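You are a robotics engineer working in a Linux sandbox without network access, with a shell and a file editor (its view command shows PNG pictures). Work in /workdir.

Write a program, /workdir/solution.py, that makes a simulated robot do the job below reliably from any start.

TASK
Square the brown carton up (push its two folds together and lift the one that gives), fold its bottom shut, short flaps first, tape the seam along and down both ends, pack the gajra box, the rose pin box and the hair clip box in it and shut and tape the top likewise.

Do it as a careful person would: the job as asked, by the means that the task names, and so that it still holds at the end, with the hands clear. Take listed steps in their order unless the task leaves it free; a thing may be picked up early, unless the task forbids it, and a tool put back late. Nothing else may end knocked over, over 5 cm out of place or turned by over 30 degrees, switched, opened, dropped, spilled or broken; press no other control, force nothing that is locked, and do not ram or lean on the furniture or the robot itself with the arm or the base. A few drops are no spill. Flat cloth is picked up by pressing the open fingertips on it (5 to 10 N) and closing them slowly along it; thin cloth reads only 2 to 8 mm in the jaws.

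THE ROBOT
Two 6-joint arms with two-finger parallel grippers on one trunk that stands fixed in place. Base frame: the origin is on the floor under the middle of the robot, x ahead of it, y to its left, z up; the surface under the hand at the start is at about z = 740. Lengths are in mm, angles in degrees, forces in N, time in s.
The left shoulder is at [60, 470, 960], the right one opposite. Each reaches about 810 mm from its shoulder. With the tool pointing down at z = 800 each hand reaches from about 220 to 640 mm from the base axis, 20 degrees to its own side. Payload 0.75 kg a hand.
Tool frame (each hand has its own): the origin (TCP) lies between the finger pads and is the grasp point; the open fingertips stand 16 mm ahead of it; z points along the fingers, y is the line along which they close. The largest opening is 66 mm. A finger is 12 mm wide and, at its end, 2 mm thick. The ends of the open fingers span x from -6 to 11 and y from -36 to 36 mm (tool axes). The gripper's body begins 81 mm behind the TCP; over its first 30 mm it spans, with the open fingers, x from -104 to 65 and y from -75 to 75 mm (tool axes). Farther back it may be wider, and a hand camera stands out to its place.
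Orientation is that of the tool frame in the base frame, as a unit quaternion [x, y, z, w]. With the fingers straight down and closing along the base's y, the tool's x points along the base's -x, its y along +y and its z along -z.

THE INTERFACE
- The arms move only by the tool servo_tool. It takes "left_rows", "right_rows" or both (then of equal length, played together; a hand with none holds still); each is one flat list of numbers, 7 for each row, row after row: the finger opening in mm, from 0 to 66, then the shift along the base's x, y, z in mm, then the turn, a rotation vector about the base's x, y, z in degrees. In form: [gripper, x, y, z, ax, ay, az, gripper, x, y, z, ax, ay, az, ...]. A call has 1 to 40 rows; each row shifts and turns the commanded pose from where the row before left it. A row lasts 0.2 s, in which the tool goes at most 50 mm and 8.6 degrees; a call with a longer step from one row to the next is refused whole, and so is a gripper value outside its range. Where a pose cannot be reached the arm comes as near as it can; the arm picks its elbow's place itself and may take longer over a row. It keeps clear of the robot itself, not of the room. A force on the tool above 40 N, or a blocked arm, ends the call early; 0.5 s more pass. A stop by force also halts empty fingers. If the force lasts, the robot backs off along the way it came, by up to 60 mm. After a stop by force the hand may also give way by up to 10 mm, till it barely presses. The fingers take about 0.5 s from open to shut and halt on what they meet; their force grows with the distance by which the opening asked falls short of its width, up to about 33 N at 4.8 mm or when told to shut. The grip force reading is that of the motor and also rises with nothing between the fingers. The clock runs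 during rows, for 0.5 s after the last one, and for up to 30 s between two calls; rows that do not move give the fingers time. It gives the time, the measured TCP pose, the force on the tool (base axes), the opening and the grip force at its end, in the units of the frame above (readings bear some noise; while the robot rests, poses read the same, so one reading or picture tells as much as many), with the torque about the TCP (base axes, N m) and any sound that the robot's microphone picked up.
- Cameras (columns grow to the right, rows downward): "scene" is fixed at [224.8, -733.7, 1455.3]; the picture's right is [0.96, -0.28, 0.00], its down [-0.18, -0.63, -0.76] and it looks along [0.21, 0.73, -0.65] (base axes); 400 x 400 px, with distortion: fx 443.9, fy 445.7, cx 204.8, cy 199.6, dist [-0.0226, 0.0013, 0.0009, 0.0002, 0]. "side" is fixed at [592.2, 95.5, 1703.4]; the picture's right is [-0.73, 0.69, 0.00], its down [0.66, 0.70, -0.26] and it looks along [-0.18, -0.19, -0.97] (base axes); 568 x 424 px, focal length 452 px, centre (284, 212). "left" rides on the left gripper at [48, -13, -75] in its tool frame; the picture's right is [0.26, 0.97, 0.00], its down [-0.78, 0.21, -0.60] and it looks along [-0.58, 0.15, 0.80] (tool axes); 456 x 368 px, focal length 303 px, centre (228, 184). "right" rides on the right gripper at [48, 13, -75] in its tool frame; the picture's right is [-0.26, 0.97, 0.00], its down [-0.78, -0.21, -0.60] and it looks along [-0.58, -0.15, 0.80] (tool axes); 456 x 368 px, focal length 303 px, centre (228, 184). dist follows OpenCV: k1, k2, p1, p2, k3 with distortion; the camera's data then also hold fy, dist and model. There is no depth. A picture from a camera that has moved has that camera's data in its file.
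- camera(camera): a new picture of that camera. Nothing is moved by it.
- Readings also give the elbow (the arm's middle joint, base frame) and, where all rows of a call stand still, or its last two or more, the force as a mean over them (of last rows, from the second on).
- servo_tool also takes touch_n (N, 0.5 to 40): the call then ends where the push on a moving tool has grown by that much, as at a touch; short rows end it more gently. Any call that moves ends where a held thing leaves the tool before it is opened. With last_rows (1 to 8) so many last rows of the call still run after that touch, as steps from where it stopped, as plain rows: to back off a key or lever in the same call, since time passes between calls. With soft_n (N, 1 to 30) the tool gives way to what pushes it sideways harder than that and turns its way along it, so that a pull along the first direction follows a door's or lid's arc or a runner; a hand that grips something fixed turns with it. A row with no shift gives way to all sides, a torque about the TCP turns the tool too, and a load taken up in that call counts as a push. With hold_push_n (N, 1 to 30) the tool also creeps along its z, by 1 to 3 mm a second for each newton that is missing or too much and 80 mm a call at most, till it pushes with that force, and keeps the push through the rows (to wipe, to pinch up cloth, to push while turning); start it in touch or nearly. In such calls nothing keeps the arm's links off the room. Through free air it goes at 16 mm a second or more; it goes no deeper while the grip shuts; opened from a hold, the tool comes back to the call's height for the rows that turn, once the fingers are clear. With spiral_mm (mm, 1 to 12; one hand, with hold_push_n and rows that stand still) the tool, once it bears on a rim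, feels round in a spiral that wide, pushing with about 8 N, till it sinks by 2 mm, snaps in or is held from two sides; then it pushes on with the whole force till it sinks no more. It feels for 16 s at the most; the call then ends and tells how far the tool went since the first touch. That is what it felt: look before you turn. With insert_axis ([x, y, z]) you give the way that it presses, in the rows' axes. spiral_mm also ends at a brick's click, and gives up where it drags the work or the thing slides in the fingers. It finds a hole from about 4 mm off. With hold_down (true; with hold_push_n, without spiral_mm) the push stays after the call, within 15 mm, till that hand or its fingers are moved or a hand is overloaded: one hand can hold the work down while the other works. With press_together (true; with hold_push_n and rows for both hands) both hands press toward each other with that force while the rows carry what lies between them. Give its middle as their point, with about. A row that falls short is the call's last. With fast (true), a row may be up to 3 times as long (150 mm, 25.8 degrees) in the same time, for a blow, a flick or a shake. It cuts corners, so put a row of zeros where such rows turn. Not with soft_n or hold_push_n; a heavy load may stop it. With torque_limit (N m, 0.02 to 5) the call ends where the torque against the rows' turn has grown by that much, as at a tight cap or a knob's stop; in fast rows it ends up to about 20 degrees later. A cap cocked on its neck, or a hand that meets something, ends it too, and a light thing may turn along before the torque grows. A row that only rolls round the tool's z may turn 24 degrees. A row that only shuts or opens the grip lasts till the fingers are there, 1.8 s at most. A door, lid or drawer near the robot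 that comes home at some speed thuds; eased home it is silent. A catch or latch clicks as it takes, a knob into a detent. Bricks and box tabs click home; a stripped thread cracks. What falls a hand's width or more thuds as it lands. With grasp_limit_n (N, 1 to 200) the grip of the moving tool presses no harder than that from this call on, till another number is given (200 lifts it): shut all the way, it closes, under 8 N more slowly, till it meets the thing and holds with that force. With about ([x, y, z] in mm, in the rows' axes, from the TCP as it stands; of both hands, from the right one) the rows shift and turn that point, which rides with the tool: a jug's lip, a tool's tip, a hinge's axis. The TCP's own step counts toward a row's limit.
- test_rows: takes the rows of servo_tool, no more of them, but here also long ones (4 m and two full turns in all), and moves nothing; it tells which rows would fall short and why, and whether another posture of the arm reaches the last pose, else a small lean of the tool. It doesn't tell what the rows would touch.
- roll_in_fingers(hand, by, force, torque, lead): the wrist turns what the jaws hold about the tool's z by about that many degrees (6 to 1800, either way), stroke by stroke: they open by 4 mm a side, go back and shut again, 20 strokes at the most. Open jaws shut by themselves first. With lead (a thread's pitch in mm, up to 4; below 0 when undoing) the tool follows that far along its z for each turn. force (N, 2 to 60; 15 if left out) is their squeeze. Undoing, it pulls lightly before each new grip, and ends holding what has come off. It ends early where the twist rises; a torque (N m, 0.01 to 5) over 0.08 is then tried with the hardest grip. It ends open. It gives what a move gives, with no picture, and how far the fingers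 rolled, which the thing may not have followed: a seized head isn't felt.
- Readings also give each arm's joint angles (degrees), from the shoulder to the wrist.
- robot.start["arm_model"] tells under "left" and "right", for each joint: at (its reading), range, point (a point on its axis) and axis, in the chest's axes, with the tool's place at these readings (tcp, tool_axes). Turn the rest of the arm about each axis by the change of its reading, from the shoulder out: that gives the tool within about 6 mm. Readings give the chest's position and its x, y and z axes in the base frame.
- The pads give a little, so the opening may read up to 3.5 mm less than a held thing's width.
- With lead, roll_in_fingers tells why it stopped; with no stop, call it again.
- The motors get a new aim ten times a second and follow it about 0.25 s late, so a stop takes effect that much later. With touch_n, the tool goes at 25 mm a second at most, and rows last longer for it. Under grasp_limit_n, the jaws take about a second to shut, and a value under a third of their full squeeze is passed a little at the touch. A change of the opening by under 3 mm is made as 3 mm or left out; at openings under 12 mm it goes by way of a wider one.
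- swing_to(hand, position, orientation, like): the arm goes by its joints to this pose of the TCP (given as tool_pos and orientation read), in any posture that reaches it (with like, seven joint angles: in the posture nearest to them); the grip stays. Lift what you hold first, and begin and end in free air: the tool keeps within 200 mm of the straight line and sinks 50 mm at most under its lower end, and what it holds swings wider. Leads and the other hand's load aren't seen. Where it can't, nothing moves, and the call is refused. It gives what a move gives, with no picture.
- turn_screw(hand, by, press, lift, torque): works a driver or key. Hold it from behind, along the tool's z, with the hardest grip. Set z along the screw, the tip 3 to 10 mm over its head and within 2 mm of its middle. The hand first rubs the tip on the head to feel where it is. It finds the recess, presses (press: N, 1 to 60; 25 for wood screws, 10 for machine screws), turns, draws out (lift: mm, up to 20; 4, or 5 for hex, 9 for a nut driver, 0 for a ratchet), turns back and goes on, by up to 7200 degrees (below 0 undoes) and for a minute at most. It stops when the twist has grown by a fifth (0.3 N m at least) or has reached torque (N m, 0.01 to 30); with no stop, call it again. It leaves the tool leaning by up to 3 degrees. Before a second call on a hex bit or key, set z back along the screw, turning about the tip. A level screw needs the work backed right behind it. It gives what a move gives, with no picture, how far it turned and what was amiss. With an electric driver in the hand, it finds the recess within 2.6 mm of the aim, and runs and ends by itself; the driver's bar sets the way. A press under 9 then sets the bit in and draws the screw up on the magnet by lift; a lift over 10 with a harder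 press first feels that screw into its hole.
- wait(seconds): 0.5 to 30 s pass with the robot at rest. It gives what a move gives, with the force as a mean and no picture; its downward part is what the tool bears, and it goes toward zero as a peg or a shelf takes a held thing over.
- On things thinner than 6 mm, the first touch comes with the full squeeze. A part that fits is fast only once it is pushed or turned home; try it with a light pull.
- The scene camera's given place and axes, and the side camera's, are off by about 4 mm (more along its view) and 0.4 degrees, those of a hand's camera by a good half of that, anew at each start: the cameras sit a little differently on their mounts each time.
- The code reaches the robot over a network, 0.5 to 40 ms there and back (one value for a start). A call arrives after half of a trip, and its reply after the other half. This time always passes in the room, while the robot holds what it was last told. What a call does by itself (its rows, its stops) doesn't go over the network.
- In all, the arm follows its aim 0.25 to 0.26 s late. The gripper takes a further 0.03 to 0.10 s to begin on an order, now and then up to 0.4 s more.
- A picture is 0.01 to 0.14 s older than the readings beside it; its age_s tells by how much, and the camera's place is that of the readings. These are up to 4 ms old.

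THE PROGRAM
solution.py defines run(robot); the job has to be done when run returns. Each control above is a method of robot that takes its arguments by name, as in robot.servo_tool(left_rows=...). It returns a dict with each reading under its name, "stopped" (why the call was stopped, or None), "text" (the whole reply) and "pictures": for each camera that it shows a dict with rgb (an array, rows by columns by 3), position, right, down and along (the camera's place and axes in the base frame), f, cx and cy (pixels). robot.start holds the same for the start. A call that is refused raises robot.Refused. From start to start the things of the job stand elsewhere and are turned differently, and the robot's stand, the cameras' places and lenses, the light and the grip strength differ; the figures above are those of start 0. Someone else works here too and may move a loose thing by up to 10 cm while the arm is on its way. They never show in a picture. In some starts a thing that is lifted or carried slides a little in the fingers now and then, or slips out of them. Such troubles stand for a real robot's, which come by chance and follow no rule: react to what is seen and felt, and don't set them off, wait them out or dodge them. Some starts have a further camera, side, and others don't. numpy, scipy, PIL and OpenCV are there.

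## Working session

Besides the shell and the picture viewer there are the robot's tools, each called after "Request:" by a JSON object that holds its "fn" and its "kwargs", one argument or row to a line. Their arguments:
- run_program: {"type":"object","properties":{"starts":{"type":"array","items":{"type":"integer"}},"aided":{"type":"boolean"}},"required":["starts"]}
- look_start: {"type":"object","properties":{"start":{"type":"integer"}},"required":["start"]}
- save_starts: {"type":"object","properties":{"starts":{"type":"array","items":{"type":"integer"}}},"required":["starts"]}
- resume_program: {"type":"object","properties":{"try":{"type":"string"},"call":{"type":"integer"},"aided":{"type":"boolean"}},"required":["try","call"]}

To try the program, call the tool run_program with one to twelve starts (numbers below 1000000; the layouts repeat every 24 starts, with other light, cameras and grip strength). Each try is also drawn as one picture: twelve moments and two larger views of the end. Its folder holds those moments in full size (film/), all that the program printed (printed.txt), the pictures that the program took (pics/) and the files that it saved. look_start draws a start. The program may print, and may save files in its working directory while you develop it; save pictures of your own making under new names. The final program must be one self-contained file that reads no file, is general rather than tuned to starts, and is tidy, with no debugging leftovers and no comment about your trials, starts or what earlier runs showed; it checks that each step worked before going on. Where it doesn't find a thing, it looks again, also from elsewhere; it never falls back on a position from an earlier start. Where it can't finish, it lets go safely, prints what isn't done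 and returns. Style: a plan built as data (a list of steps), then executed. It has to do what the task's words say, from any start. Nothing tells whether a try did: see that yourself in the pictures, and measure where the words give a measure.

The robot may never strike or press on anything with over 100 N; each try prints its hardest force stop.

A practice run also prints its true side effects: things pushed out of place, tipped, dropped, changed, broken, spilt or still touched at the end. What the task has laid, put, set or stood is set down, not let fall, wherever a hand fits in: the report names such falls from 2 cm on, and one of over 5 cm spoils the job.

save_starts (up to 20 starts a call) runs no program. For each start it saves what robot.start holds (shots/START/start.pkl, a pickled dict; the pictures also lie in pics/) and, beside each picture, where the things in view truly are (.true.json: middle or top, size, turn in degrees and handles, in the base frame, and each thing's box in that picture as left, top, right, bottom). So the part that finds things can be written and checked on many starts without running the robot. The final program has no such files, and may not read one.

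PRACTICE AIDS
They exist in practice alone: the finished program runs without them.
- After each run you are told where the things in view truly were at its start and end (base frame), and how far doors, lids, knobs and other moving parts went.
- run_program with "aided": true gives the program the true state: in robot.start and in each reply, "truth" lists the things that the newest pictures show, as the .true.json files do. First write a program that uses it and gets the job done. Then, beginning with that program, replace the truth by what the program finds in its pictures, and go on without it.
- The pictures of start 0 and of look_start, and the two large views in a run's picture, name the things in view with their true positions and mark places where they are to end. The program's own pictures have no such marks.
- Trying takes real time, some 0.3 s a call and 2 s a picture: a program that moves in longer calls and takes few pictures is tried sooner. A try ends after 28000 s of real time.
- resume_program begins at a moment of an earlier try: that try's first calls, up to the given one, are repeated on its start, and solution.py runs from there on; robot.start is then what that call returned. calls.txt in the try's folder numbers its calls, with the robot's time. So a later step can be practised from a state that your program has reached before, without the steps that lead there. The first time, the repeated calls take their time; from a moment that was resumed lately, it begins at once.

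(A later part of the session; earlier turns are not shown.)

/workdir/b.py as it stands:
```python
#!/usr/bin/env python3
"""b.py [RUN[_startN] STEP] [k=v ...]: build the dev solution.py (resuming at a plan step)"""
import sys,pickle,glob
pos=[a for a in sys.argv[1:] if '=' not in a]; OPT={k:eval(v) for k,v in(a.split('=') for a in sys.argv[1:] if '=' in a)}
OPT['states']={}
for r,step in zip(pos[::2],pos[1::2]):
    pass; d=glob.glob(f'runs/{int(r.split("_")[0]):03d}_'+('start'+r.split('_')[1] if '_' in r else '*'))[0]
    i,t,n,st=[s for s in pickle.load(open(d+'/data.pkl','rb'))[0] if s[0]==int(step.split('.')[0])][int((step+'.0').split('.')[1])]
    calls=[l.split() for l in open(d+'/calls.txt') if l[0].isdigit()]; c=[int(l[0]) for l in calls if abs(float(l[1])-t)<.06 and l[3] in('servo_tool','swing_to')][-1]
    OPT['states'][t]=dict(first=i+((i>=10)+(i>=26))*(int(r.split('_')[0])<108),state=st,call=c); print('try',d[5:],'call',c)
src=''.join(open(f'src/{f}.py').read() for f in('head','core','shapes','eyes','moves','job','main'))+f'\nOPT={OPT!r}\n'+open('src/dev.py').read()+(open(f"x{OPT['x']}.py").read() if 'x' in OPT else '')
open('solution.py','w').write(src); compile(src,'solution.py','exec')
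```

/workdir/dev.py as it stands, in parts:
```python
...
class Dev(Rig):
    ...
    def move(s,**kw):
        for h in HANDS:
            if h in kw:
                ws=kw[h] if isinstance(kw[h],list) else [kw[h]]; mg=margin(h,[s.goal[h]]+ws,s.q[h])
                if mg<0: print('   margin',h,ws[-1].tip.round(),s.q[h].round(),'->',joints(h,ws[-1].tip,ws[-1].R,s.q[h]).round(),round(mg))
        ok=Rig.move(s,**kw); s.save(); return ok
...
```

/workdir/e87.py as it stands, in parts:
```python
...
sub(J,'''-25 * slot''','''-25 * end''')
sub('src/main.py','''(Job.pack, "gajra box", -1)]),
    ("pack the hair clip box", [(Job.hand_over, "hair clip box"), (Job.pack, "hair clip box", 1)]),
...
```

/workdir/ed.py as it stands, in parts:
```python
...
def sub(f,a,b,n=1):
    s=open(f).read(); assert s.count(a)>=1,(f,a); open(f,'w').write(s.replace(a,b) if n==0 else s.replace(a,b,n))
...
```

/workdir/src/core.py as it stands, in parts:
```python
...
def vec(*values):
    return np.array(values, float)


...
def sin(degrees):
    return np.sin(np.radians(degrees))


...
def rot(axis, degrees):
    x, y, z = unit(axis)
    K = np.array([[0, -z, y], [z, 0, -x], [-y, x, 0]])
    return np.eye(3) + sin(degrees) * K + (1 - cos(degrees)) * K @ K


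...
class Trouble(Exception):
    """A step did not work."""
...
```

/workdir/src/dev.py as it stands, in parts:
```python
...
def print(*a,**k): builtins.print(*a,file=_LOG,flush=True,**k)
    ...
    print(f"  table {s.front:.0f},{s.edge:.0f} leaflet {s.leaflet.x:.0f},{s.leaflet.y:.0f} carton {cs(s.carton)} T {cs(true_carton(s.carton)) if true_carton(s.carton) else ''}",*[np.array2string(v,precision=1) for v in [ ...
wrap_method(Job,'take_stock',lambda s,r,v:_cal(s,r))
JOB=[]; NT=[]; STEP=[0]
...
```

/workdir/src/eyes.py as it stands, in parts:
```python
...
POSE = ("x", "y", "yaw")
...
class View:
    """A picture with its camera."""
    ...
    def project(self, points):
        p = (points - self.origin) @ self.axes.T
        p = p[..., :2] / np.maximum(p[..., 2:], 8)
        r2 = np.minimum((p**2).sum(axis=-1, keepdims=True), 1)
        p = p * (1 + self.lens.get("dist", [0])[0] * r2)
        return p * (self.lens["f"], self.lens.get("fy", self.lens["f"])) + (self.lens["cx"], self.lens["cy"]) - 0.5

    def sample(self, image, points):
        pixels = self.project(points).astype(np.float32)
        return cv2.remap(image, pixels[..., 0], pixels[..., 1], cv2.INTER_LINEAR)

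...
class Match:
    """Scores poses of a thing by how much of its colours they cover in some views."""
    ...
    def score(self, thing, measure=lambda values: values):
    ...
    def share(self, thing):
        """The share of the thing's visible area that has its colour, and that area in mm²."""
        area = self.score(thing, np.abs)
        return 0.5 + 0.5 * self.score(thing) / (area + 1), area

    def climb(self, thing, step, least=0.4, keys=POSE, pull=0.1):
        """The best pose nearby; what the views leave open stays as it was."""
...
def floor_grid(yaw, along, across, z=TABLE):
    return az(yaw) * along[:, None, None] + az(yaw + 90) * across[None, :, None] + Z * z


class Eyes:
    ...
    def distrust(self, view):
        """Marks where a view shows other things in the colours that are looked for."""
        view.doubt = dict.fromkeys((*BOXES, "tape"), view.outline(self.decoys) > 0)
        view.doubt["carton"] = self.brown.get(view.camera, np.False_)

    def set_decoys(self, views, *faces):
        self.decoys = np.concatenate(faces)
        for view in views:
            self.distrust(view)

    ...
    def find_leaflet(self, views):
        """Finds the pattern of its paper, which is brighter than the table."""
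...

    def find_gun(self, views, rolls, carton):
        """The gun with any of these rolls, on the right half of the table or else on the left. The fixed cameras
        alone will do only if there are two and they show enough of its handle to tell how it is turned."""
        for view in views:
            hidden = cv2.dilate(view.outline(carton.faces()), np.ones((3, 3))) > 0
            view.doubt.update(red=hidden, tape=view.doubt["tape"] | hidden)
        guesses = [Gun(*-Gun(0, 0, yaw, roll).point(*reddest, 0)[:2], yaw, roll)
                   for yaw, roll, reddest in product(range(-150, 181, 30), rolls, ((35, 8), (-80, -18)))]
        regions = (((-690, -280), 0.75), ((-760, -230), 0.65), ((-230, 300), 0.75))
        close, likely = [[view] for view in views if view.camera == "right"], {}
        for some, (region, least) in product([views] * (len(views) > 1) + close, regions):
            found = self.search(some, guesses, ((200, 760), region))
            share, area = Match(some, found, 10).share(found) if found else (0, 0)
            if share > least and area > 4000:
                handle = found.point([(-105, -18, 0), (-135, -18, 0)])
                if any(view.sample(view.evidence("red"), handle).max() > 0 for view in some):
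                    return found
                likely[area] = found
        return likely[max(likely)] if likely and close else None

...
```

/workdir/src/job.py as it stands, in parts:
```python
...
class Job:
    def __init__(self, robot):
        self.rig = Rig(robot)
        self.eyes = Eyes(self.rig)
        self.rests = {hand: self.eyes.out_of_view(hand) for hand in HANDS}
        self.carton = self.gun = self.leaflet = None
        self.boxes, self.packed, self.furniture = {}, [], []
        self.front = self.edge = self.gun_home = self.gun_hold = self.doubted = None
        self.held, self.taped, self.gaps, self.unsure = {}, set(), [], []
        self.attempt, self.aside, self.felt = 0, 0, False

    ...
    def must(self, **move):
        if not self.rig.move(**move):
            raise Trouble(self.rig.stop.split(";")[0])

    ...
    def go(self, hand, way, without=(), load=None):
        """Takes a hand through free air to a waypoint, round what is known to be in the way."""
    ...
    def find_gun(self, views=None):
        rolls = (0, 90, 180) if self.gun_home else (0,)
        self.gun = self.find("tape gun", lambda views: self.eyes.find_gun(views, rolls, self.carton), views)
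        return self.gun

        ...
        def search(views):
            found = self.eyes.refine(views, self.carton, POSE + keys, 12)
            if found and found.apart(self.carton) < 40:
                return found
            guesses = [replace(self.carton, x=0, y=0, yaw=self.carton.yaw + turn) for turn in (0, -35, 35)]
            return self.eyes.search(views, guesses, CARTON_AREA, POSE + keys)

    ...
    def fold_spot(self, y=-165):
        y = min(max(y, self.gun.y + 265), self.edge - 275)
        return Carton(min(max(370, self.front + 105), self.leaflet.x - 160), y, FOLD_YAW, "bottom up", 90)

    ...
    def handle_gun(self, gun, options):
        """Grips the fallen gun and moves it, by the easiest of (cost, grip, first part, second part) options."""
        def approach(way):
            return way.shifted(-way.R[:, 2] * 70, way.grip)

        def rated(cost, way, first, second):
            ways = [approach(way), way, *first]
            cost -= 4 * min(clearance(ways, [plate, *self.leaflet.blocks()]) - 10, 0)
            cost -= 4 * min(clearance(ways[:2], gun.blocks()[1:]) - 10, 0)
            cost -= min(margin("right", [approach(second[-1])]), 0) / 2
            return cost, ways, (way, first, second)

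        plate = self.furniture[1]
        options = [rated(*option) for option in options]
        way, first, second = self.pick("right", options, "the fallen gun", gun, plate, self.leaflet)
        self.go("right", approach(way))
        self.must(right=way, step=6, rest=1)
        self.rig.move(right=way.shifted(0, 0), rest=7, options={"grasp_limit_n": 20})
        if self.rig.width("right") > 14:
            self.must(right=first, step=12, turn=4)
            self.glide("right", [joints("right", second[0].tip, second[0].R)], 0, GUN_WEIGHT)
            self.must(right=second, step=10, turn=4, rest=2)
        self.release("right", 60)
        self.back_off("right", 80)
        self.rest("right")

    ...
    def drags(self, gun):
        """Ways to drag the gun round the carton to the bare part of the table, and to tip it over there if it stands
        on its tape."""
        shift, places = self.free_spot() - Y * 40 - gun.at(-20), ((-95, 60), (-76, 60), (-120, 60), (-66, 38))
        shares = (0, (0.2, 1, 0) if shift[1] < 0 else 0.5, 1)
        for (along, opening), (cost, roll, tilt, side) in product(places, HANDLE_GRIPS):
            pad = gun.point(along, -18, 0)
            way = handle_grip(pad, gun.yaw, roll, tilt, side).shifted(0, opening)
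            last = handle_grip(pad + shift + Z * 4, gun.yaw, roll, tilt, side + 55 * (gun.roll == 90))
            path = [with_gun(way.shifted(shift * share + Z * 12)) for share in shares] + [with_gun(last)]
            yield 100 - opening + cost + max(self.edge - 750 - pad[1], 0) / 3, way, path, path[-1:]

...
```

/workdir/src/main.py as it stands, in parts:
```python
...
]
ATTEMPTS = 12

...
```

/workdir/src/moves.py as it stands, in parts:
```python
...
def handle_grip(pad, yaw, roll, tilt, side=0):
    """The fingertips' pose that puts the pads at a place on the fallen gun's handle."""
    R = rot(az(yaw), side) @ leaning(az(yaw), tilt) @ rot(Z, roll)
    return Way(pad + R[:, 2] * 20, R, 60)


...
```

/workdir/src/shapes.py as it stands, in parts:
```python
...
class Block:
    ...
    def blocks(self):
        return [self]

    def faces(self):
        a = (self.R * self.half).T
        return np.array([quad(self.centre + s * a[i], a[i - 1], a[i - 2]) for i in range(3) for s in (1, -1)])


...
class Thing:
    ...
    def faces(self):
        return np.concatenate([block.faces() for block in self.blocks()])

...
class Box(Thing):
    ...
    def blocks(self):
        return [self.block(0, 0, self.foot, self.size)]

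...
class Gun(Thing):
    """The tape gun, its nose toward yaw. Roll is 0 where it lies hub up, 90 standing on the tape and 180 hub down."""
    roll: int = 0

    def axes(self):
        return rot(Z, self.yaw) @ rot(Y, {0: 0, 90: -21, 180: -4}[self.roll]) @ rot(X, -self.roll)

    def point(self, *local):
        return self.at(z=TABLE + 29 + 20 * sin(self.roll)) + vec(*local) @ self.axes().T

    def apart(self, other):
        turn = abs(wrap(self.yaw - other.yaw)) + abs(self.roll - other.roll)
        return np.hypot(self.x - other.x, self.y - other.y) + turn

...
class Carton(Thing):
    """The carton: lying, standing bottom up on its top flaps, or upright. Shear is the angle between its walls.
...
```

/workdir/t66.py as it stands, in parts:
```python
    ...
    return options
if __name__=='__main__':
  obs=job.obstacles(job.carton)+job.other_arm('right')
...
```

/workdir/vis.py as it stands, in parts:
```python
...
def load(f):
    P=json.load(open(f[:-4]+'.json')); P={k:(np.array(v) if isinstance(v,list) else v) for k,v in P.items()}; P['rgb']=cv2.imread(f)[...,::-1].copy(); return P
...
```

View /workdir/m.png

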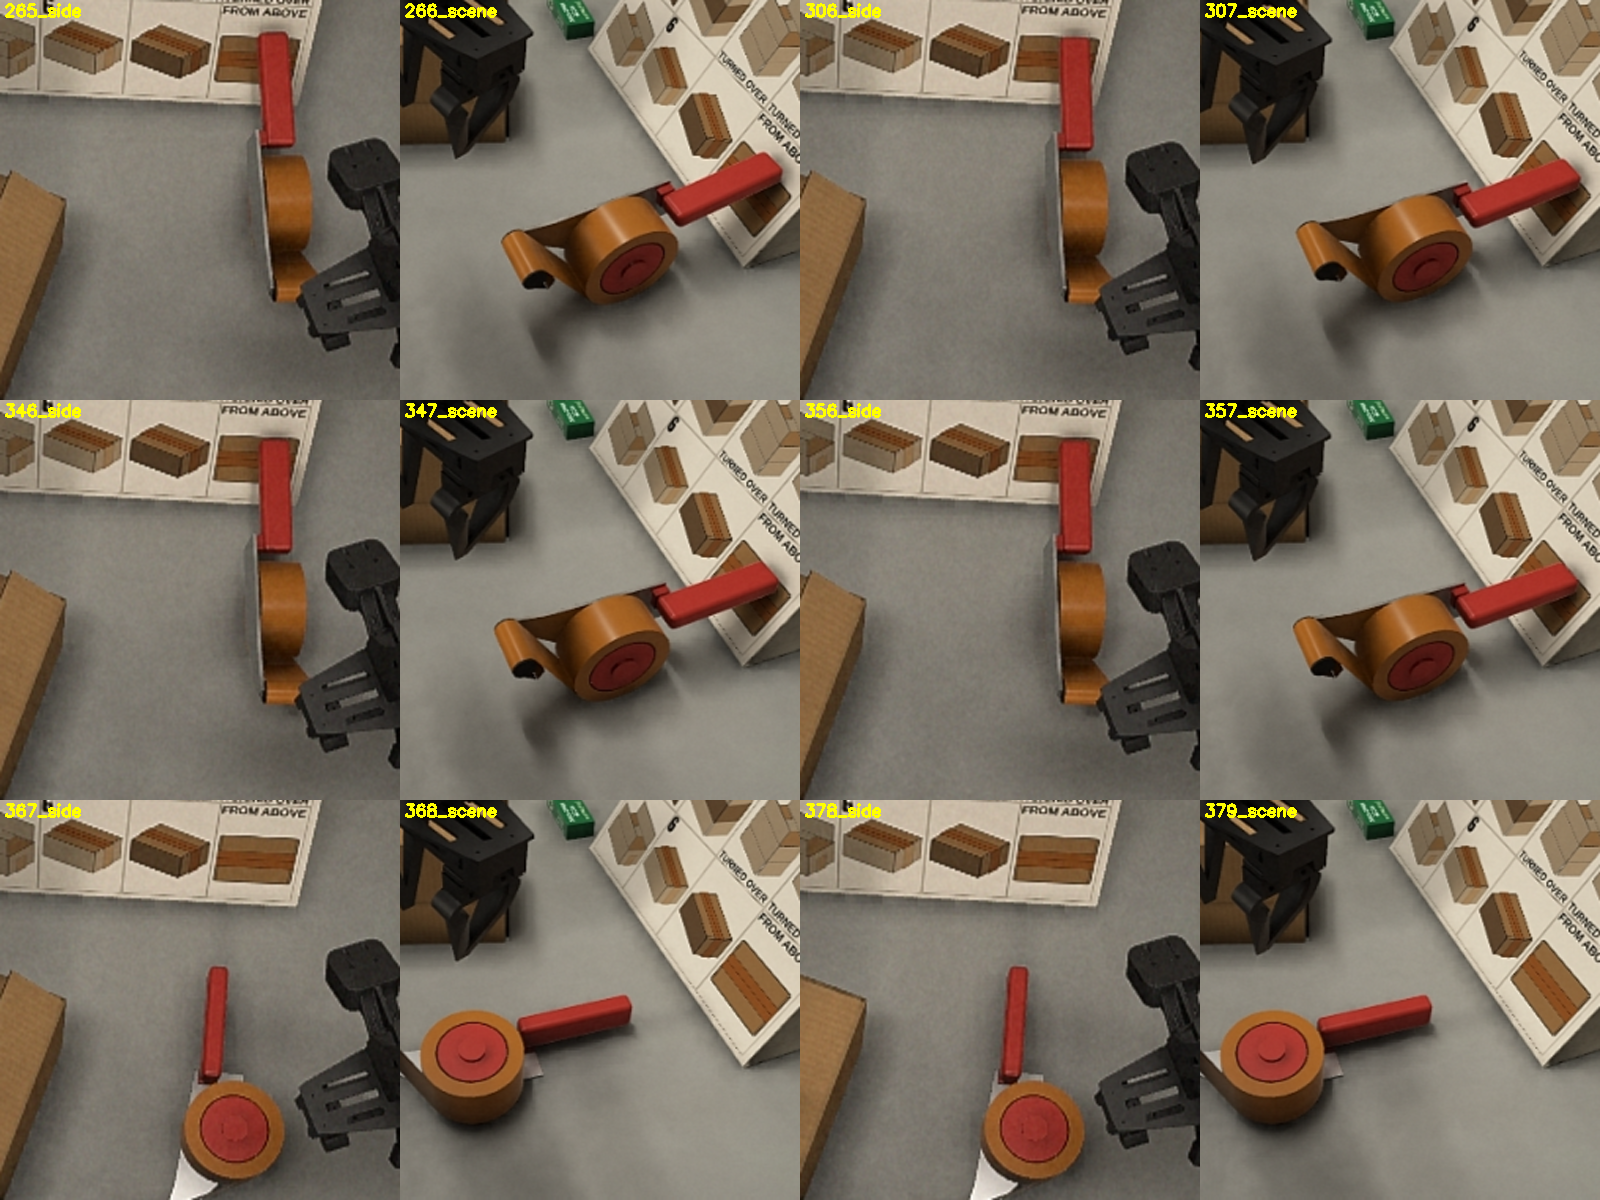

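```bash
cd /workdir && grep -n "class Rig" -A150 src/core.py
```

```text
177:class Rig:
178-    """Moves the fingertips along waypoints, making up for the joints' zero errors, sag and friction."""
179-
180-    def __init__(self, robot):
181-        self.robot = robot
182-        self.reading = robot.start
183-        self.sent, self.goal, self.q, self.aim, self.slack = {}, {}, {}, {}, {}
184-        self.zero = {hand: np.zeros(6) for hand in HANDS}
185-        self.relaxed, self.heard, self.stop = set(), "", ""
186-        for hand in HANDS:
187-            self.restart(hand, 66.0)
188-            self.sent[hand] = (vec(*self.reading[hand + "_tool_pos"]) + Z * 8, DOWN)
189-
190-    def note(self, reply):
191-        self.reading = reply
192-        self.heard += reply.get("heard", "")
193-        return reply
194-
195-    def rips(self):
196-        """How often the tape has been heard to unroll without parting in between."""
197-        return max(part.count("rip") for part in self.heard.split("snap"))
198-
199-    def read_angles(self, hand):
200-        R = Rotation.from_quat(self.reading[hand + "_orientation"]).as_matrix()
201-        rough = np.delete(vec(*self.reading[hand + "_joint angles"]), 2)
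202-        return joints(hand, vec(*self.reading[hand + "_tool_pos"]) + R[:, 2] * TIP, R, rough)
203-
204-    def angles(self, hand):
205-        return self.read_angles(hand) + self.zero[hand]
206-
207-    def pose(self, hand):
208-        return chain(hand, self.angles(hand))[:2]
209-
210-    def set_zero(self, hand, zero):
211-        self.q[hand], self.zero[hand] = self.q[hand] + zero - self.zero[hand], zero
212-        self.goal[hand] = Way(*chain(hand, self.q[hand])[:2], self.goal[hand].grip)
213-
214-    def force(self, hand):
215-        return vec(*self.reading.get(hand + "_mean force", self.reading[hand + "_ft_force"]))
216-
217-    def lag(self, hand):
218-        return self.pose(hand)[0] - self.goal[hand].tip
219-
220-    def width(self, hand):
221-        return self.reading[hand + "_grip_width"]
222-
223-    def squeeze(self, hand):
224-        return max(self.reading[hand + "_finger_force"], 1)
225-
226-    def restart(self, hand, grip, push=(0, 0, 0)):
227-        """Reckons a hand's command from its measured pose."""
228-        goal = self.goal[hand] = Way(*self.pose(hand), grip, push)
229-        q = self.q[hand] = self.angles(hand)
230-        self.aim[hand], self.slack[hand] = q - self.zero[hand] - give(hand, q, goal.push), np.zeros(6)
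231-        self.sent[hand] = self.command(hand, goal)
232-
233-    def halt(self, *moved):
234-        """A stop ends both hands' push. Those that did not move are sent to their goals again with the next move."""
235-        goals, self.relaxed = dict(self.goal), set(HANDS)
236-        for hand in HANDS:
237-            self.restart(hand, goals[hand].grip)
238-        self.goal.update({hand: goals[hand] for hand in HANDS if hand not in moved})
239-
240-    def fall_short(self):
241-        """Takes back the commands that an arm could not follow. Returns whether they missed by only a little."""
242-        worst, self.q = 0, {hand: self.angles(hand) for hand in HANDS}
243-        for hand, mm, turn in re.findall(r"(\w+) hand out of reach.*short by (\S+) mm and (\S+)", self.reading["text"]):
244-            (p, R), goal = self.sent[hand], self.goal[hand]
245-            self.restart(hand, goal.grip, goal.push)
246-            shift, twist = self.sent[hand][0] - p, rvec(self.sent[hand][1] @ R.T)
247-            self.sent[hand] = (p + at_most(shift, float(mm)), rmat(at_most(twist, float(turn))) @ R)
248-            worst = max(worst, float(mm) + 2 * float(turn))
249-        return worst < 16
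250-
251-    def lost_grip(self, widths):
252-        """Whether fingers that were shut on something of these widths now close further."""
253-        self.note(self.robot.wait(seconds=1.5))
254-        return any(self.goal[hand].grip == 0 and width > 1 and self.width(hand) < max(0.6 * width, width - 9, 1)
255-                   for hand, width in widths.items())
256-
257-    def command(self, hand, way):
258-        """The TCP pose to ask for so that the hand gets to this waypoint."""
259-        q = self.q[hand] = joints(hand, way.tip, way.R, self.q[hand])
260-        aim = q - self.zero[hand] - give(hand, q, way.push)
261-        self.slack[hand] = np.clip(self.slack[hand] + (aim - self.aim[hand]) / 0.4, -1, 1)
262-        self.aim[hand] = aim
263-        tip, R = chain(hand, aim + FRICTION * self.slack[hand] * (abs(q[4]) > 8))[:2]
264-        return tip - R[:, 2] * TIP, R
265-
266-    def subdivide(self, paths, step, turn):
267-        """The hands' waypoints side by side, in steps of a row's length."""
268-        plan, starts = [], self.goal
269-        for i in range(max(map(len, paths.values()))):
270-            ends = {hand: path[min(i, len(path) - 1)] for hand, path in paths.items()}
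271-            count = 1 + int(max(max(np.linalg.norm(end.tip - starts[hand].tip) / step,
272-                                    np.linalg.norm(rvec(end.R @ starts[hand].R.T)) / turn)
273-                                for hand, end in ends.items()) - 1e-6)
274-            plan += [{hand: starts[hand].toward(end, (j + 1) / count) for hand, end in ends.items()}
275-                     for j in range(count)]
276-            starts = plan[-1]
277-        return plan
278-
279-    def play(self, plan, options):
280-        """Plays as much of a plan as fits in one call. Returns the rest of it."""
281-        rows, trail = {hand: [] for hand in (*self.relaxed, *plan[0])}, []
282-        while plan and len(trail) < 35:
283-            self.goal.update(plan[0])
284-            plan, ends = plan[1:], {hand: self.command(hand, self.goal[hand]) for hand in rows}
285-            steps = {hand: (p - self.sent[hand][0], rvec(R @ self.sent[hand][1].T)) for hand, (p, R) in ends.items()}
286-            parts = 1 + int((np.linalg.norm(list(steps.values()), axis=2) / (48, 8.3)).max())
287-            for _ in range(parts):
288-                for hand, (shift, turn) in steps.items():
289-                    rows[hand] += np.r_[self.goal[hand].grip, shift / parts, turn / parts].tolist()
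290-                    self.sent[hand] = (self.sent[hand][0] + shift / parts, rmat(turn / parts) @ self.sent[hand][1])
291-                trail.append((plan, dict(self.goal), dict(self.sent)))
292-        reply = self.note(self.robot.servo_tool(**{hand + "_rows": rows[hand] for hand in rows}, **options))
293-        self.stop = reply["stopped"] or "".join(str(reply[key]) for key in reply if "out of reach" in key)
294-        row = re.search(r"row (\d+)", self.stop)
295-        plan, self.goal, self.sent = trail[:int(row[1]) if row else None][-1]
296-        self.relaxed = set()
297-        return plan
298-
299-    def move(self, step=30, turn=6, rest=0, free=0, options=None, **paths):
300-        """Plays each hand's waypoints, together. A free move also corrects that share of what the model missed.
301-        Returns whether it ran to its end. It goes on where a row fell a little short or a grip only gave a little."""
302-        plan = self.subdivide({hand: path if isinstance(path, list) else [path] for hand, path in paths.items()},
303-                              step, turn)
304-        plan += plan[-1:] * rest
305-        while plan:
306-            widths = {hand: self.width(hand) for hand in paths}
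307-            plan = self.play(plan, options or {})
308-            if self.reading["stopped"]:
309-                if "left the tool" not in self.stop or self.lost_grip(widths):
310-                    self.halt(*paths)
311-                    return False
312-                self.halt()
313-            elif self.stop and not self.fall_short():
314-                return False
315-        for hand in paths if free and not self.stop else ():
316-            (tip, R), goal, (p, S) = self.pose(hand), self.goal[hand], self.sent[hand]
317-            miss = tip - R[:, 2] * TIP - goal.tip + goal.R[:, 2] * TIP
318-            self.sent[hand] = (p + miss * free, S @ slerp(np.eye(3), goal.R.T @ R, free))
319-        return True
320-
321-    def swing(self, hand, q, push=(0, 0, 0)):
322-        """Goes by the joints to a posture; unlike a move, this can pass the straight wrist."""
323-        self.q[hand], goal = q, Way(*chain(hand, q)[:2], self.goal[hand].grip, push)
324-        p, R = self.command(hand, goal)
325-        self.note(self.robot.swing_to(hand=hand, position=p.tolist(), like=np.insert(self.aim[hand], 2, 0).tolist(),
326-                                      orientation=Rotation.from_matrix(R).as_quat().tolist()))
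327-        self.sent[hand], self.goal[hand] = (p, R), goal
```

```bash
cd /workdir; sed -n 1,195p src/eyes.py; sed -n 1,60p src/shapes.py; grep -ln "find_gun" t*.py
```

```text
# ---------------------------------------------------------------- seeing

# hue of (log R/G, log G/B), how far it may stray either way, and the least saturation
COLOURS = {"carton": (56, 15, 0.22), "gajra box": (-25, 17, 0.2), "hair clip box": (84, 13, 0.35),
           "rose pin box": (152, 30, 0.16), "red": (5, 13, 0.5), "tape": (56, 16, 0.5)}
POSE = ("x", "y", "yaw")
PLATE = np.array([quad(vec(x, y, 830), X * 60, Y * 100) for x in (112, -8) for y in range(-600, 601, 200)])


class View:
    """A picture with its camera."""

    def __init__(self, camera, picture, q=None):
        self.camera, self.lens, self.q = camera, picture, q
        self.place(np.zeros(6))
        self.log = np.log(cv2.GaussianBlur(picture["rgb"].astype(np.float32), (0, 0), 0.6) + 6)
        self.clear = np.ones(self.log.shape[:2], np.float32)
        self.white, self.doubt = np.zeros(3, np.float32), {}

    def place(self, mount, zero=None):
        """Corrects the camera's pose by a shift and a turn on its mount, and by its arm's zero errors."""
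        axes = vec(*(self.lens[key] for key in ("right", "down", "along")))
        self.origin, self.axes = self.lens["position"] + mount[:3] @ axes, rmat(mount[3:]) @ axes
        if zero is not None:
            (read, A), (true, B) = (chain(self.camera, q)[:2] for q in (self.q, self.q + zero))
            self.origin, self.axes = true + B @ A.T @ (self.origin - read), self.axes @ A @ B.T

    def project(self, points):
        p = (points - self.origin) @ self.axes.T
        p = p[..., :2] / np.maximum(p[..., 2:], 8)
        r2 = np.minimum((p**2).sum(axis=-1, keepdims=True), 1)
        p = p * (1 + self.lens.get("dist", [0])[0] * r2)
        return p * (self.lens["f"], self.lens.get("fy", self.lens["f"])) + (self.lens["cx"], self.lens["cy"]) - 0.5

    def sample(self, image, points):
        pixels = self.project(points).astype(np.float32)
        return cv2.remap(image, pixels[..., 0], pixels[..., 1], cv2.INTER_LINEAR)

    def outline(self, faces, corner=(0, 0), shape=None, zoom=1):
        """The mask of these faces in the picture, or in an enlarged window of it."""
        mask = np.zeros(shape or self.clear.shape, np.uint8)
        for face in np.rint(((self.project(faces) - corner + 0.5) * zoom - 0.5) * 16).astype(np.int32):
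            cv2.fillConvexPoly(mask, face, 1, shift=4)
        return mask

    def hide(self, points, radius):
        """Leaves out what balls round these points cover."""
        for pixel, depth in zip(self.project(points), (points - self.origin) @ self.axes[2]):
            if depth > radius:
                size = int(self.lens["f"] * radius / depth + 1)
                cv2.circle(self.clear, tuple(pixel.astype(int).tolist()), size, 0, -1)

    def hide_arm(self, hand, q, opening):
        tip, R, places, _ = chain(hand, q)
        for a, b, radius in ((places[0] - Z * 110, places[0], 70), (places[0], places[2], 60),
                             (places[2], places[3], 45), (places[3], tip - R[:, 2] * 110, 42)):
            self.hide(np.linspace(a, b, 10), radius)
        points = tip + hand_points(opening) @ R.T
        self.hide(points[:30], 12)
        self.hide(points[30:], 24)

    def evidence(self, colour):
        """For each pixel, from 1 where it has this colour to -1 where it has not; 0 where it tells nothing."""
        hue, stray, least = COLOURS[colour]
        r, g, b = np.moveaxis(self.log - self.white, 2, 0)
        along, across = (r - g) * cos(hue) + (g - b) * sin(hue), (g - b) * cos(hue) - (r - g) * sin(hue)
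        bright = r if colour == "red" else (r + g + b) / 3 * (colour in BOXES)
        least = least * np.clip(1 - 2 * bright, 0.5, 1)
        match = np.minimum((along - least) / (0.5 * least), (along * sin(stray) + 0.03 - np.abs(across)) / 0.05)
        glare = ((self.log.max(axis=2) > np.log(250)) | (bright > 0.3)) & (match < 0)
        known = self.clear * ~glare * ~self.doubt.get(colour, np.False_)
        return (np.clip(match, -1, 1) * known).astype(np.float32)

    def stripe(self, place, across):
        """How clearly the colour changes at both edges of a tape that lies about at a place; None if it is hidden."""
        points = place + np.arange(-39, 40)[None, :, None] * across
        if self.sample(cv2.erode(self.clear, np.ones((3, 3))), points).min() > 0.9:
            colours = self.sample(cv2.blur(self.log, (3, 3)), points)
            colours = cv2.blur(colours - 0.9 * colours.mean(axis=2, keepdims=True), (5, 1))[0, 2:-2]
            steps = colours[10:] - colours[:-10]
            one, other = steps[:-48], -steps[48:]
            return np.max(np.linalg.norm(one + other, axis=1) - np.linalg.norm(one - other, axis=1)) / 2

    def rim(self, thing, reach):
        """Points on a thing's outline, in its own axes, each with its normal and the pixel where the colour ends."""
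        corners, evidence = thing.corners(), self.evidence(thing.colour())
        depths, pixels = (corners - self.origin) @ self.axes[2], self.project(corners)
        if depths.min() < 30:
            return []
        hull, found = cv2.convexHull(pixels.astype(np.float32), returnPoints=False)[:, 0], []
        span = int(reach * self.lens["f"] / depths.mean()) + 5
        for i, j in zip(hull, np.roll(hull, -1)):
            count = min(int(np.linalg.norm(pixels[j] - pixels[i]) / 7), 14)
            for point in np.linspace(corners[i], corners[j], 2 * count + 1)[1::2]:
                normal = unit(pixels[j] - pixels[i])[::-1] * (1, -1)
                line = np.float32(self.project(point) + np.arange(-span, span, 0.25)[:, None] * normal)
                values = cv2.remap(evidence, line[None, :, 0], line[None, :, 1], cv2.INTER_LINEAR)[0]
                drop = np.convolve(values, np.arange(-14, 15).clip(-1, 1) / 28, "valid")
                if drop.max() > 0.7:
                    found.append(((point - thing.at()) @ rot(Z, thing.yaw), normal, line[14 + drop.argmax()]))
        return [np.array(column) for column in zip(*found)]


class Match:
    """Scores poses of a thing by how much of its colours they cover in some views."""

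    def __init__(self, views, thing, reach):
        self.windows = []
        for view in views:
            scale = view.lens["f"] / np.linalg.norm(thing.at() - view.origin)
            pixels, size = view.project(thing.corners()), view.clear.shape[::-1]
            low = np.clip(pixels.min(axis=0) - reach * scale, 0, size).astype(int)
            high = np.clip(pixels.max(axis=0) + reach * scale, 0, size).astype(int)
            if (high - low).min() > 3:
                zoom, part = int(np.clip(350 // (high - low).max(), 1, 4)), np.s_[low[1]:high[1], low[0]:high[0]]
                evidence = {colour: cv2.resize(view.evidence(colour)[part], None, fx=zoom, fy=zoom) / (zoom * scale)**2
                            for colour, _ in thing.patches(view.origin) if colour}
                self.windows.append((view, low, tuple((high - low)[::-1] * zoom), zoom, evidence))

    def score(self, thing, measure=lambda values: values):
        total = 0.0
        for view, *window, evidence in self.windows:
            hidden = 0
            for colour, faces in thing.patches(view.origin):
                mask = view.outline(faces, *window)
                total += float(measure(evidence[colour][mask > hidden]).sum()) if colour else 0
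                hidden = hidden | mask
        return total

    def share(self, thing):
        """The share of the thing's visible area that has its colour, and that area in mm²."""
        area = self.score(thing, np.abs)
        return 0.5 + 0.5 * self.score(thing) / (area + 1), area

    def climb(self, thing, step, least=0.4, keys=POSE, pull=0.1):
        """The best pose nearby; what the views leave open stays as it was."""
        def value(shift):
            moved = replace(thing, **{key: getattr(thing, key) + d for key, d in zip(keys, shift)})
            return self.score(moved) - pull * shift @ shift, moved

        shift = np.zeros(len(keys))
        best, found = value(shift)
        while step >= least:
            before = best
            for move in np.concatenate([np.eye(len(keys)), -np.eye(len(keys))]) * step:
                score, moved = value(shift + move)
                if score > best:
                    best, found, shift = score, moved, shift + move
            step /= 1 if best > before else 2
        return found


def floor_grid(yaw, along, across, z=TABLE):
    return az(yaw) * along[:, None, None] + az(yaw + 90) * across[None, :, None] + Z * z


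class Eyes:
    """Finds the things in the cameras' pictures."""

    def __init__(self, rig):
        self.rig = rig
        self.fixed = [name for name in ("side", "scene") if name in rig.robot.start["pictures"]]
        self.white, self.brown, self.decoys = {}, {}, np.zeros((0, 4, 3))
        self.mount = {name: np.zeros(6) for name in (*HANDS, *self.fixed)}
        self.first = [self.view(hand, rig.robot.start["pictures"].get(hand)) for hand in HANDS]

    def view(self, camera, picture=None):
        picture = picture or self.rig.robot.camera(camera=camera)["pictures"][camera]
        view = View(camera, picture, self.rig.read_angles(camera) if camera in HANDS else None)
        view.place(self.mount[camera], self.rig.zero.get(camera))
        for hand in HANDS:
            if camera != hand:
                view.hide_arm(hand, self.rig.angles(hand), self.rig.width(hand))
        view.clear[view.outline(PLATE) > 0] = 0
        if camera not in self.white:
            grid = floor_grid(0, np.arange(260, 620, 6), np.arange(-520, 160, 6))
            colours = view.sample(view.log, grid)[view.sample(view.clear, grid) > 0.9]
            grey = colours[(np.ptp(colours, axis=1) < 0.3) & (colours.mean(axis=1) > np.log(85))]
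            self.white[camera] = np.median(grey, axis=0) if len(grey) > 30 else np.full(3, 5, np.float32)
        view.white = self.white[camera]
        self.distrust(view)
        if camera in HANDS:
            brightest, grey = view.log.max(axis=2), np.ptp(view.log - view.white, axis=2) < 0.45
            view.clear[brightest < view.log.mean() - np.where(grey, 0.3, 0.8)] = 0
        return view

    def distrust(self, view):
        """Marks where a view shows other things in the colours that are looked for."""
        view.doubt = dict.fromkeys((*BOXES, "tape"), view.outline(self.decoys) > 0)
        view.doubt["carton"] = self.brown.get(view.camera, np.False_)

    def set_decoys(self, views, *faces):
        self.decoys = np.concatenate(faces)


# ---------------------------------------------------------------- the things

BOXES = {"gajra box": vec(125, 52, 36), "hair clip box": vec(85, 50, 34), "rose pin box": vec(105, 45, 30)}
CARD = 3.5
LENGTH, WIDTH, FLAP = 200.0, 140.0, 70.0
GUN_WEIGHT, ROLLER = Z * 3.3, 12.0
SIDES, SHORT = ("near", "right", "far", "left"), ("near", "far")
SIGNS = np.array([(1, 1), (1, -1), (-1, -1), (-1, 1)])


def quad(middle, a, b):
    return middle + SIGNS[:, :1] * a + SIGNS[:, 1:] * b


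class Block:
    """A solid cuboid."""

    def __init__(self, centre, R, size):
        self.centre, self.R, self.half = np.asarray(centre, float), R, np.asarray(size, float) / 2

    def distance(self, points):
        beyond = np.abs((points - self.centre) @ self.R) - self.half
        return np.linalg.norm(np.maximum(beyond, 0), axis=-1) + np.minimum(beyond.max(axis=-1), 0)

    def blocks(self):
        return [self]

    def faces(self):
        a = (self.R * self.half).T
        return np.array([quad(self.centre + s * a[i], a[i - 1], a[i - 2]) for i in range(3) for s in (1, -1)])


@dataclass
class Thing:
    """Something whose middle is at x, y and whose long side has the azimuth yaw."""
    x: float
    y: float
    yaw: float

    def at(self, along=0, across=0, z=TABLE):
        return vec(self.x, self.y, z) + az(self.yaw) * along + az(self.yaw + 90) * across

    def block(self, along, across, low, size):
        return Block(self.at(along, across, low + size[2] / 2), rot(Z, self.yaw), size)

    def faces(self):
        return np.concatenate([block.faces() for block in self.blocks()])

    def colour(self):
        return {Gun: "red", Nose: "tape", Carton: "carton"}.get(type(self)) or self.name

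    def patches(self, eye):
        """Its colours with their faces, as seen from a place; each hides the later ones."""
        return [(self.colour(), self.faces())]

    def corners(self):
        return self.faces().reshape(-1, 3)

t21.py
t25.py
t26.py
t27.py
t29.py
t36.py
t37.py
t55.py
t59.py
t64.py
```

```bash
cd /workdir && cat t64.py; echo ------; cat off.py; echo ------; cat t59.py | head -40; cat runs/140_start166/pics/265_side.json | head -c 600; grep -n "Gun(" src/*.py; cat ed.py fin.sh
```

```text
exec(open('off.py').read())
import time
def truth():
    g=TRUTH.get('red tape gun'); return g and (np.round(g['centre']),round(g['yaw']))
if sys.argv[1]=='a':
  for name,job,feed in jobs('135_start130',8):
    k=[i for i,x in enumerate(feed.SH) if i>=feed.i and x[1]=='left' and x[0]<feed.end]
    if not k or feed.SH[k[0]+1][1]!='right': continue
    feed.i=k[0]-2
    e=job.eyes; v=e.views(); print(e.find_gun(v,(0,90,180),job.carton))
    v=[]
    for _ in range(2): v+=[e.view('left'),e.view('right')]+e.views()
    print(truth(),e.find_gun(v,(0,90,180),job.carton))
    break
else:
  for s in (131,135,138):
    for name,job,feed in list(jobs(f'135_start{s}',0))[1:2]:
        feed.job=job; feed.i=[i for i,x in enumerate(feed.SH) if x[1]=='left'][2]
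        e=job.eyes; v=[]
        for _ in range(2): v+=[e.view('left'),e.view('right')]+e.views()
        print(name,truth(),e.find_gun(v,(0,),job.carton))
------
"""offline replay of a run's pictures: jobs(run,step) yields (job, feed)"""
import pickle,sys,glob,json,zlib,os,builtins
from PIL import Image
exec(''.join(open(f'/workdir/src/{f}.py').read() for f in('head','core','shapes','eyes','moves','job','main')))
_d=open('/workdir/src/dev.py').read(); TRUTH={}
exec(_d[_d.index('def true_carton'):_d.index('def status')]); exec(_d[_d.index('def flat'):_d.index('def run(')])
np.set_printoptions(precision=0,suppress=True,linewidth=200)
class Feed:
    Refused=KeyError
    def __init__(s,d):
        s.SN,s.SH=pickle.load(open(d+'/data.pkl','rb')); fs=sorted((f for f in glob.glob(d+'/pics/*.png')),key=lambda f:int(os.path.basename(f).split('_')[0]))
        cams=[c for _,c,_,_ in s.SH]; names=[f.split('_')[-1][:-4] for f in fs]
        k=[i for i in range(len(fs)) if names[i:i+len(cams)]==cams][-1]; s.fs=fs[k:k+len(cams)]; s.i=0
    def seek(s,n): s.i=[i for i,x in enumerate(s.SH) if x[0]>n][0]
    def camera(s,camera):
        while s.SH[s.i][1]!=camera: s.i+=1
        s.n,_,r,T=s.SH[s.i]; f=s.file=s.fs[s.i]; s.i+=1; s.job.rig.reading=r; TRUTH.clear(); TRUTH.update(T)
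        p=json.load(open(f[:-3]+'json')); p['rgb']=np.array(Image.open(f).convert('RGB')); return {'pictures':{camera:p}}
def jobs(run,*steps):
    for d in sorted(glob.glob(f'/workdir/runs/{run}'+'*'*('start' not in run)),key=lambda d:(d.split('_start')[0],int(d.split('start')[1]))):
        feed=Feed(d)
        for j,(i,t,n,st) in enumerate(feed.SN):
            if i in steps:
                job=unflat(pickle.loads(zlib.decompress(st))[0]); job.eyes.rig=job.rig; upgrade(job); job.rig.robot=feed; feed.job=job
                feed.end=feed.SN[j+1][2] if j+1<len(feed.SN) else 1e9
                try: feed.seek(n)
                except IndexError: continue
                yield f"{d.split('/')[-1].replace('start','')}/{i}",job,feed
------
from off import *
ims=[]
import itertools
for name,job,feed in itertools.islice(jobs('130_start92',8),2,4):
    views=job.eyes.views(); g=job.eyes.find_gun(views,(0,90,180)); t=TRUTH['red tape gun']; print(name,g,t['centre'],t['yaw'],Match(views,g,10).share(g))
    for v in views:
        im=v.lens['rgb'][...,::-1].copy(); im[v.clear<.5]//=2
        for f in v.project(g.faces()).astype(np.int32): cv2.polylines(im,[f],True,(0,255,0))
        ims.append(cv2.resize(im,(int(im.shape[1]*400/im.shape[0]),400)))
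cv2.imwrite('m.png',np.hstack(ims))
{"position": [61.0, -121.0, 2017.1], "right": [0.0613, -0.9981, 0.0], "down": [-0.9549, -0.0587, -0.2912], "along": [0.2906, 0.0179, -0.9567], "f": 582.5, "cx": 284.0, "cy": 212.0, "age_s": 0.096}src/eyes.py:263:        guesses = [Gun(*-Gun(0, 0, yaw, roll).point(*reddest, 0)[:2], yaw, roll)
src/shapes.py:82:class Gun(Thing):
H,C,S,E,M,J,D=['src/%s.py'%n for n in('head','core','shapes','eyes','moves','job','dev')]
def sub(f,a,b,n=1):
    s=open(f).read(); assert s.count(a)>=1,(f,a); open(f,'w').write(s.replace(a,b) if n==0 else s.replace(a,b,n))
def cut(f,a,b,new):
    s=open(f).read(); i=s.index(a); j=s.index(b,i); open(f,'w').write(s[:i]+new+s[j:])
#!/bin/bash
cd /workdir && cat src/{head,core,shapes,eyes,moves,job,main}.py > solution.py && python3 -c "compile(open('solution.py').read(),'solution.py','exec')" && md5sum solution.py && wc solution.py
```

```bash
cd /workdir && mkdir -p bak/s140 && cp src/*.py bak/s140/ && cat > e91.py <<'E'
from ed import *
sub(S,'''    """The tape gun, its nose toward yaw. Roll is 0 where it lies hub up, 90 standing on the tape and 180 hub down."""
    roll: int = 0
''','''    """The tape gun, its nose toward yaw. Roll is 0 where it lies hub up, 90 standing on the tape and 180 hub down.
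    Prop is the angle by which something holds its handle up."""
    roll: int = 0
    prop: float = 0.0
''')
sub(S,"rot(Y, {0: 0, 90: -21, 180: -4}[self.roll])","rot(Y, self.prop - {0: 0, 90: 21, 180: 4}[self.roll])")
sub(S,"20 * sin(self.roll)) + vec","20 * sin(self.roll) + 35 * sin(self.prop)) + vec")
E
python3 e91.py; cat > t71.py <<'E'
exec(open('off.py').read())
import time
d='runs/140_start166/pics/'
def mk(n):
    p=json.load(open(d+n+'.json')); p['rgb']=np.array(Image.open(d+n+'.png').convert('RGB')); v=View(n.split('_')[1],p)
    grid=floor_grid(0,np.arange(260,620,6),np.arange(-520,160,6)); c=v.sample(v.log,grid).reshape(-1,3)
    v.white=np.median(c[(np.ptp(c,axis=1)<.3)&(c.mean(axis=1)>np.log(85))],axis=0); return v
e=object.__new__(Eyes); e.brown={}; e.decoys=np.zeros((0,4,3))
L=e.find_leaflet([mk('004_side'),mk('005_scene')]); print(L); e.set_decoys([],L.faces())
car=Carton(350,-25,162,'bottom up',90)
def vs(k):
    views=[mk(f'{k}_side'),mk(f'{k+1}_scene')]
    for v in views: e.distrust(v)
    return views
if __name__=='__main__':
  ims=[]
  for k in (265,346):
    views=vs(k); t=time.time(); g=e.find_gun(views,(0,90,180),car); m=Match(views,g,60); print(g,m.score(g),m.share(g),time.time()-t)
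    gs=[g]
    for r in(0,90,180):
      for pr in (0,20):
        h=m.climb(replace(g,roll=r,prop=pr),8,keys=POSE+('prop',)); print('  ',h,m.score(h),m.share(h),h.point(-95,-18,0)); gs.append(h)
    h=max(gs,key=m.score)
    for v in views:
        im=cv2.resize(v.lens['rgb'][...,::-1],None,fx=3,fy=3,interpolation=cv2.INTER_CUBIC)
        for x,c in((g,(255,0,0)),(h,(0,255,0))):
            for f in ((v.project(x.blocks()[0].faces())+.5)*3).astype(np.int32): cv2.polylines(im,[f],True,c)
        u=(v.project(vec(480,-300,780))*3); ims.append(cv2.getRectSubPix(im,(600,600),tuple(map(float,u)))[::1,::1])
  cv2.imwrite('m.png',cv2.resize(np.hstack(ims),None,fx=.66,fy=.66,interpolation=cv2.INTER_AREA))
E
python3 t71.py
```

```text
Leaflet(x=np.float64(605.0), y=np.float64(-188.0), yaw=0)
Gun(x=np.float64(501.8629427884084), y=np.float64(-348.0), yaw=np.float64(196.0), roll=90, prop=0.0) 7813.617040274247 (0.6674542701487651, 23329.59955214246) 14.948452949523926
   Gun(x=np.float64(511.3629427884084), y=np.float64(-338.5), yaw=np.float64(188.5), roll=0, prop=np.float64(0.5)) -7721.265005911806 (0.3732250566120018, 30451.646238936435) [ 603. -307.  770.]
   Gun(x=np.float64(511.8629427884084), y=np.float64(-344.0), yaw=np.float64(182.0), roll=0, prop=np.float64(12.0)) -6992.518798191066 (0.38942170789003805, 31616.954413862364) [ 604. -323.  796.]
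   Gun(x=np.float64(500.3629427884084), y=np.float64(-357.5), yaw=np.float64(184.0), roll=90, prop=np.float64(32.5)) 19655.632484184745 (0.8418374785993883, 28748.967038020266) [ 590. -351.  844.]
   Gun(x=np.float64(500.3629427884084), y=np.float64(-357.5), yaw=np.float64(184.0), roll=90, prop=np.float64(32.5)) 19655.632484184745 (0.8418374785993883, 28748.967038020266) [ 590. -351.  844.]
   Gun(x=np.float64(507.8629427884084), y=np.float64(-342.0), yaw=np.float64(212.0), roll=180, prop=np.float64(-4.0)) -2220.5597199249323 (0.4226727719454032, 14357.200699740004) [ 597. -307.  753.]
   Gun(x=np.float64(506.8629427884084), y=np.float64(-364.5), yaw=np.float64(198.0), roll=180, prop=np.float64(36.0)) 1693.537938693721 (0.5468002511141226, 18092.256963130647) [ 589. -357.  840.]
Gun(x=np.float64(494.8629427884084), y=np.float64(-344.0), yaw=np.float64(194.0), roll=90, prop=0.0) 8790.54387204859 (0.6843706721961759, 23838.322619313316) 14.574876546859741
   Gun(x=np.float64(504.8629427884084), y=np.float64(-335.5), yaw=np.float64(186.0), roll=0, prop=np.float64(-2.0)) -7398.001482003201 (0.3786099724233982, 30471.031474475025) [ 597. -308.  764.]
   Gun(x=np.float64(502.8629427884084), y=np.float64(-356.0), yaw=np.float64(170.0), roll=0, prop=np.float64(30.0)) -1372.407942899597 (0.47933003597526624, 33197.12122694962) [ 587. -353.  834.]
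   Gun(x=np.float64(493.8629427884084), y=np.float64(-354.0), yaw=np.float64(180.5), roll=90, prop=np.float64(30.0)) 20041.2814135295 (0.8485581259634503, 28747.83688069723) [ 585. -353.  839.]
   Gun(x=np.float64(493.8629427884084), y=np.float64(-354.0), yaw=np.float64(180.5), roll=90, prop=np.float64(30.0)) 20041.2814135295 (0.8485581259634503, 28747.83688069723) [ 585. -353.  839.]
   Gun(x=np.float64(502.8629427884084), y=np.float64(-340.0), yaw=np.float64(208.0), roll=180, prop=np.float64(-4.0)) -2480.995879998801 (0.4156831430100365, 14711.33611265967) [ 594. -312.  753.]
   Gun(x=np.float64(496.8629427884084), y=np.float64(-348.0), yaw=np.float64(186.0), roll=180, prop=np.float64(32.0)) 1296.2393685834422 (0.5352380310690971, 18391.61912848778) [ 582. -357.  832.]
```

View /workdir/m.png

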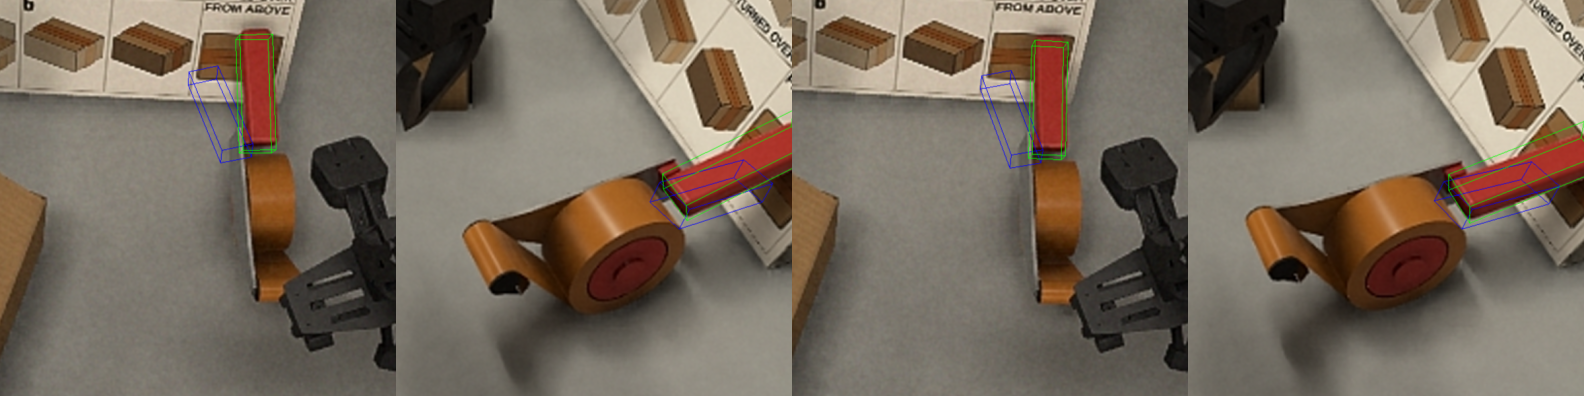

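```bash
cd /workdir && cat > e92.py <<'E'
from ed import *
sub(E,'''    def find_gun(self, views, rolls, carton):''','''    def propped(self, views, gun):
        """The gun with its handle raised, if it stands on its tape and the pictures clearly say so."""
        if not gun or gun.roll != 90:
            return gun
        match = Match(views, gun, 100)
        raised = match.climb(replace(gun, prop=20), 8, keys=POSE + ("prop",))
        return raised if raised.prop > 8 and match.score(raised) > match.score(gun) + 3000 else gun

    def find_gun(self, views, rolls, carton):''')
sub(E,"found = self.search(some, guesses, ((200, 760), region))","found = self.propped(some, self.search(some, guesses, ((200, 760), region)))")
sub(J,"self.held, self.taped, self.gaps, self.unsure = {}, set(), [], []","self.held, self.taped, self.gaps, self.unsure, self.blocked = {}, set(), [], [], []")
sub(J,'''        """Grips the fallen gun and moves it, by the easiest of (cost, grip, first part, second part) options."""''',
'''        """Grips the fallen gun and moves it, by the easiest of (cost, grip, first part, second part) options. It keeps
        away from places that the fingers could not get to."""''')
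sub(J,'''            return cost, ways, (way, first, second)''','''            cost += 30 * sum(np.linalg.norm(way.tip - tip) < 12 for tip in self.blocked)
            return cost, ways, (way, first, second)''')
sub(J,'''        self.go("right", approach(way))
        self.must(right=way, step=6, rest=1)
''','''        self.go("right", approach(way))
        if not self.rig.move(right=way, step=6, rest=1):
            self.blocked.append(way.tip)
            raise Trouble("the fingers do not get to the fallen gun's handle")
''')
sub(J,'''            pad = gun.point(along, -18, 0)
''','''            pad, low = gun.point(along, -18, 0), replace(gun, prop=0).point(along, -18, 0)
''')
sub(J,"last = handle_grip(pad + shift + Z * 4,","last = handle_grip(low + shift + Z * 4,")
sub('src/main.py',"ATTEMPTS = 12","ATTEMPTS = 16")
E
python3 e92.py && cat > t72.py <<'E'
__name__='x'
exec(open('t71.py').read())
for k in (265,346,367): print(e.find_gun(vs(k),(0,90,180),car))
E
python3 t72.py; grep -n "take_stock" src/dev.py; sed -i "s/lambda s,r,v:_cal(s,r)/lambda s,r,*v:_cal(s,r)/" src/dev.py; ./b.py last=16 cap=8 cap1=6
```

```text
Leaflet(x=np.float64(605.0), y=np.float64(-188.0), yaw=0)
Gun(x=np.float64(500.23324726645035), y=np.float64(-357.5685286057958), yaw=np.float64(-177.5), roll=90, prop=np.float64(34.0))
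Gun(x=np.float64(493.73324726645035), y=np.float64(-353.5685286057958), yaw=np.float64(-180.0), roll=90, prop=np.float64(30.0))
Gun(x=np.float64(361.0), y=np.float64(-310.5), yaw=np.float64(177.0), roll=0, prop=0.0)
82:wrap_method(Job,'take_stock',lambda s,r,v:_cal(s,r))
```

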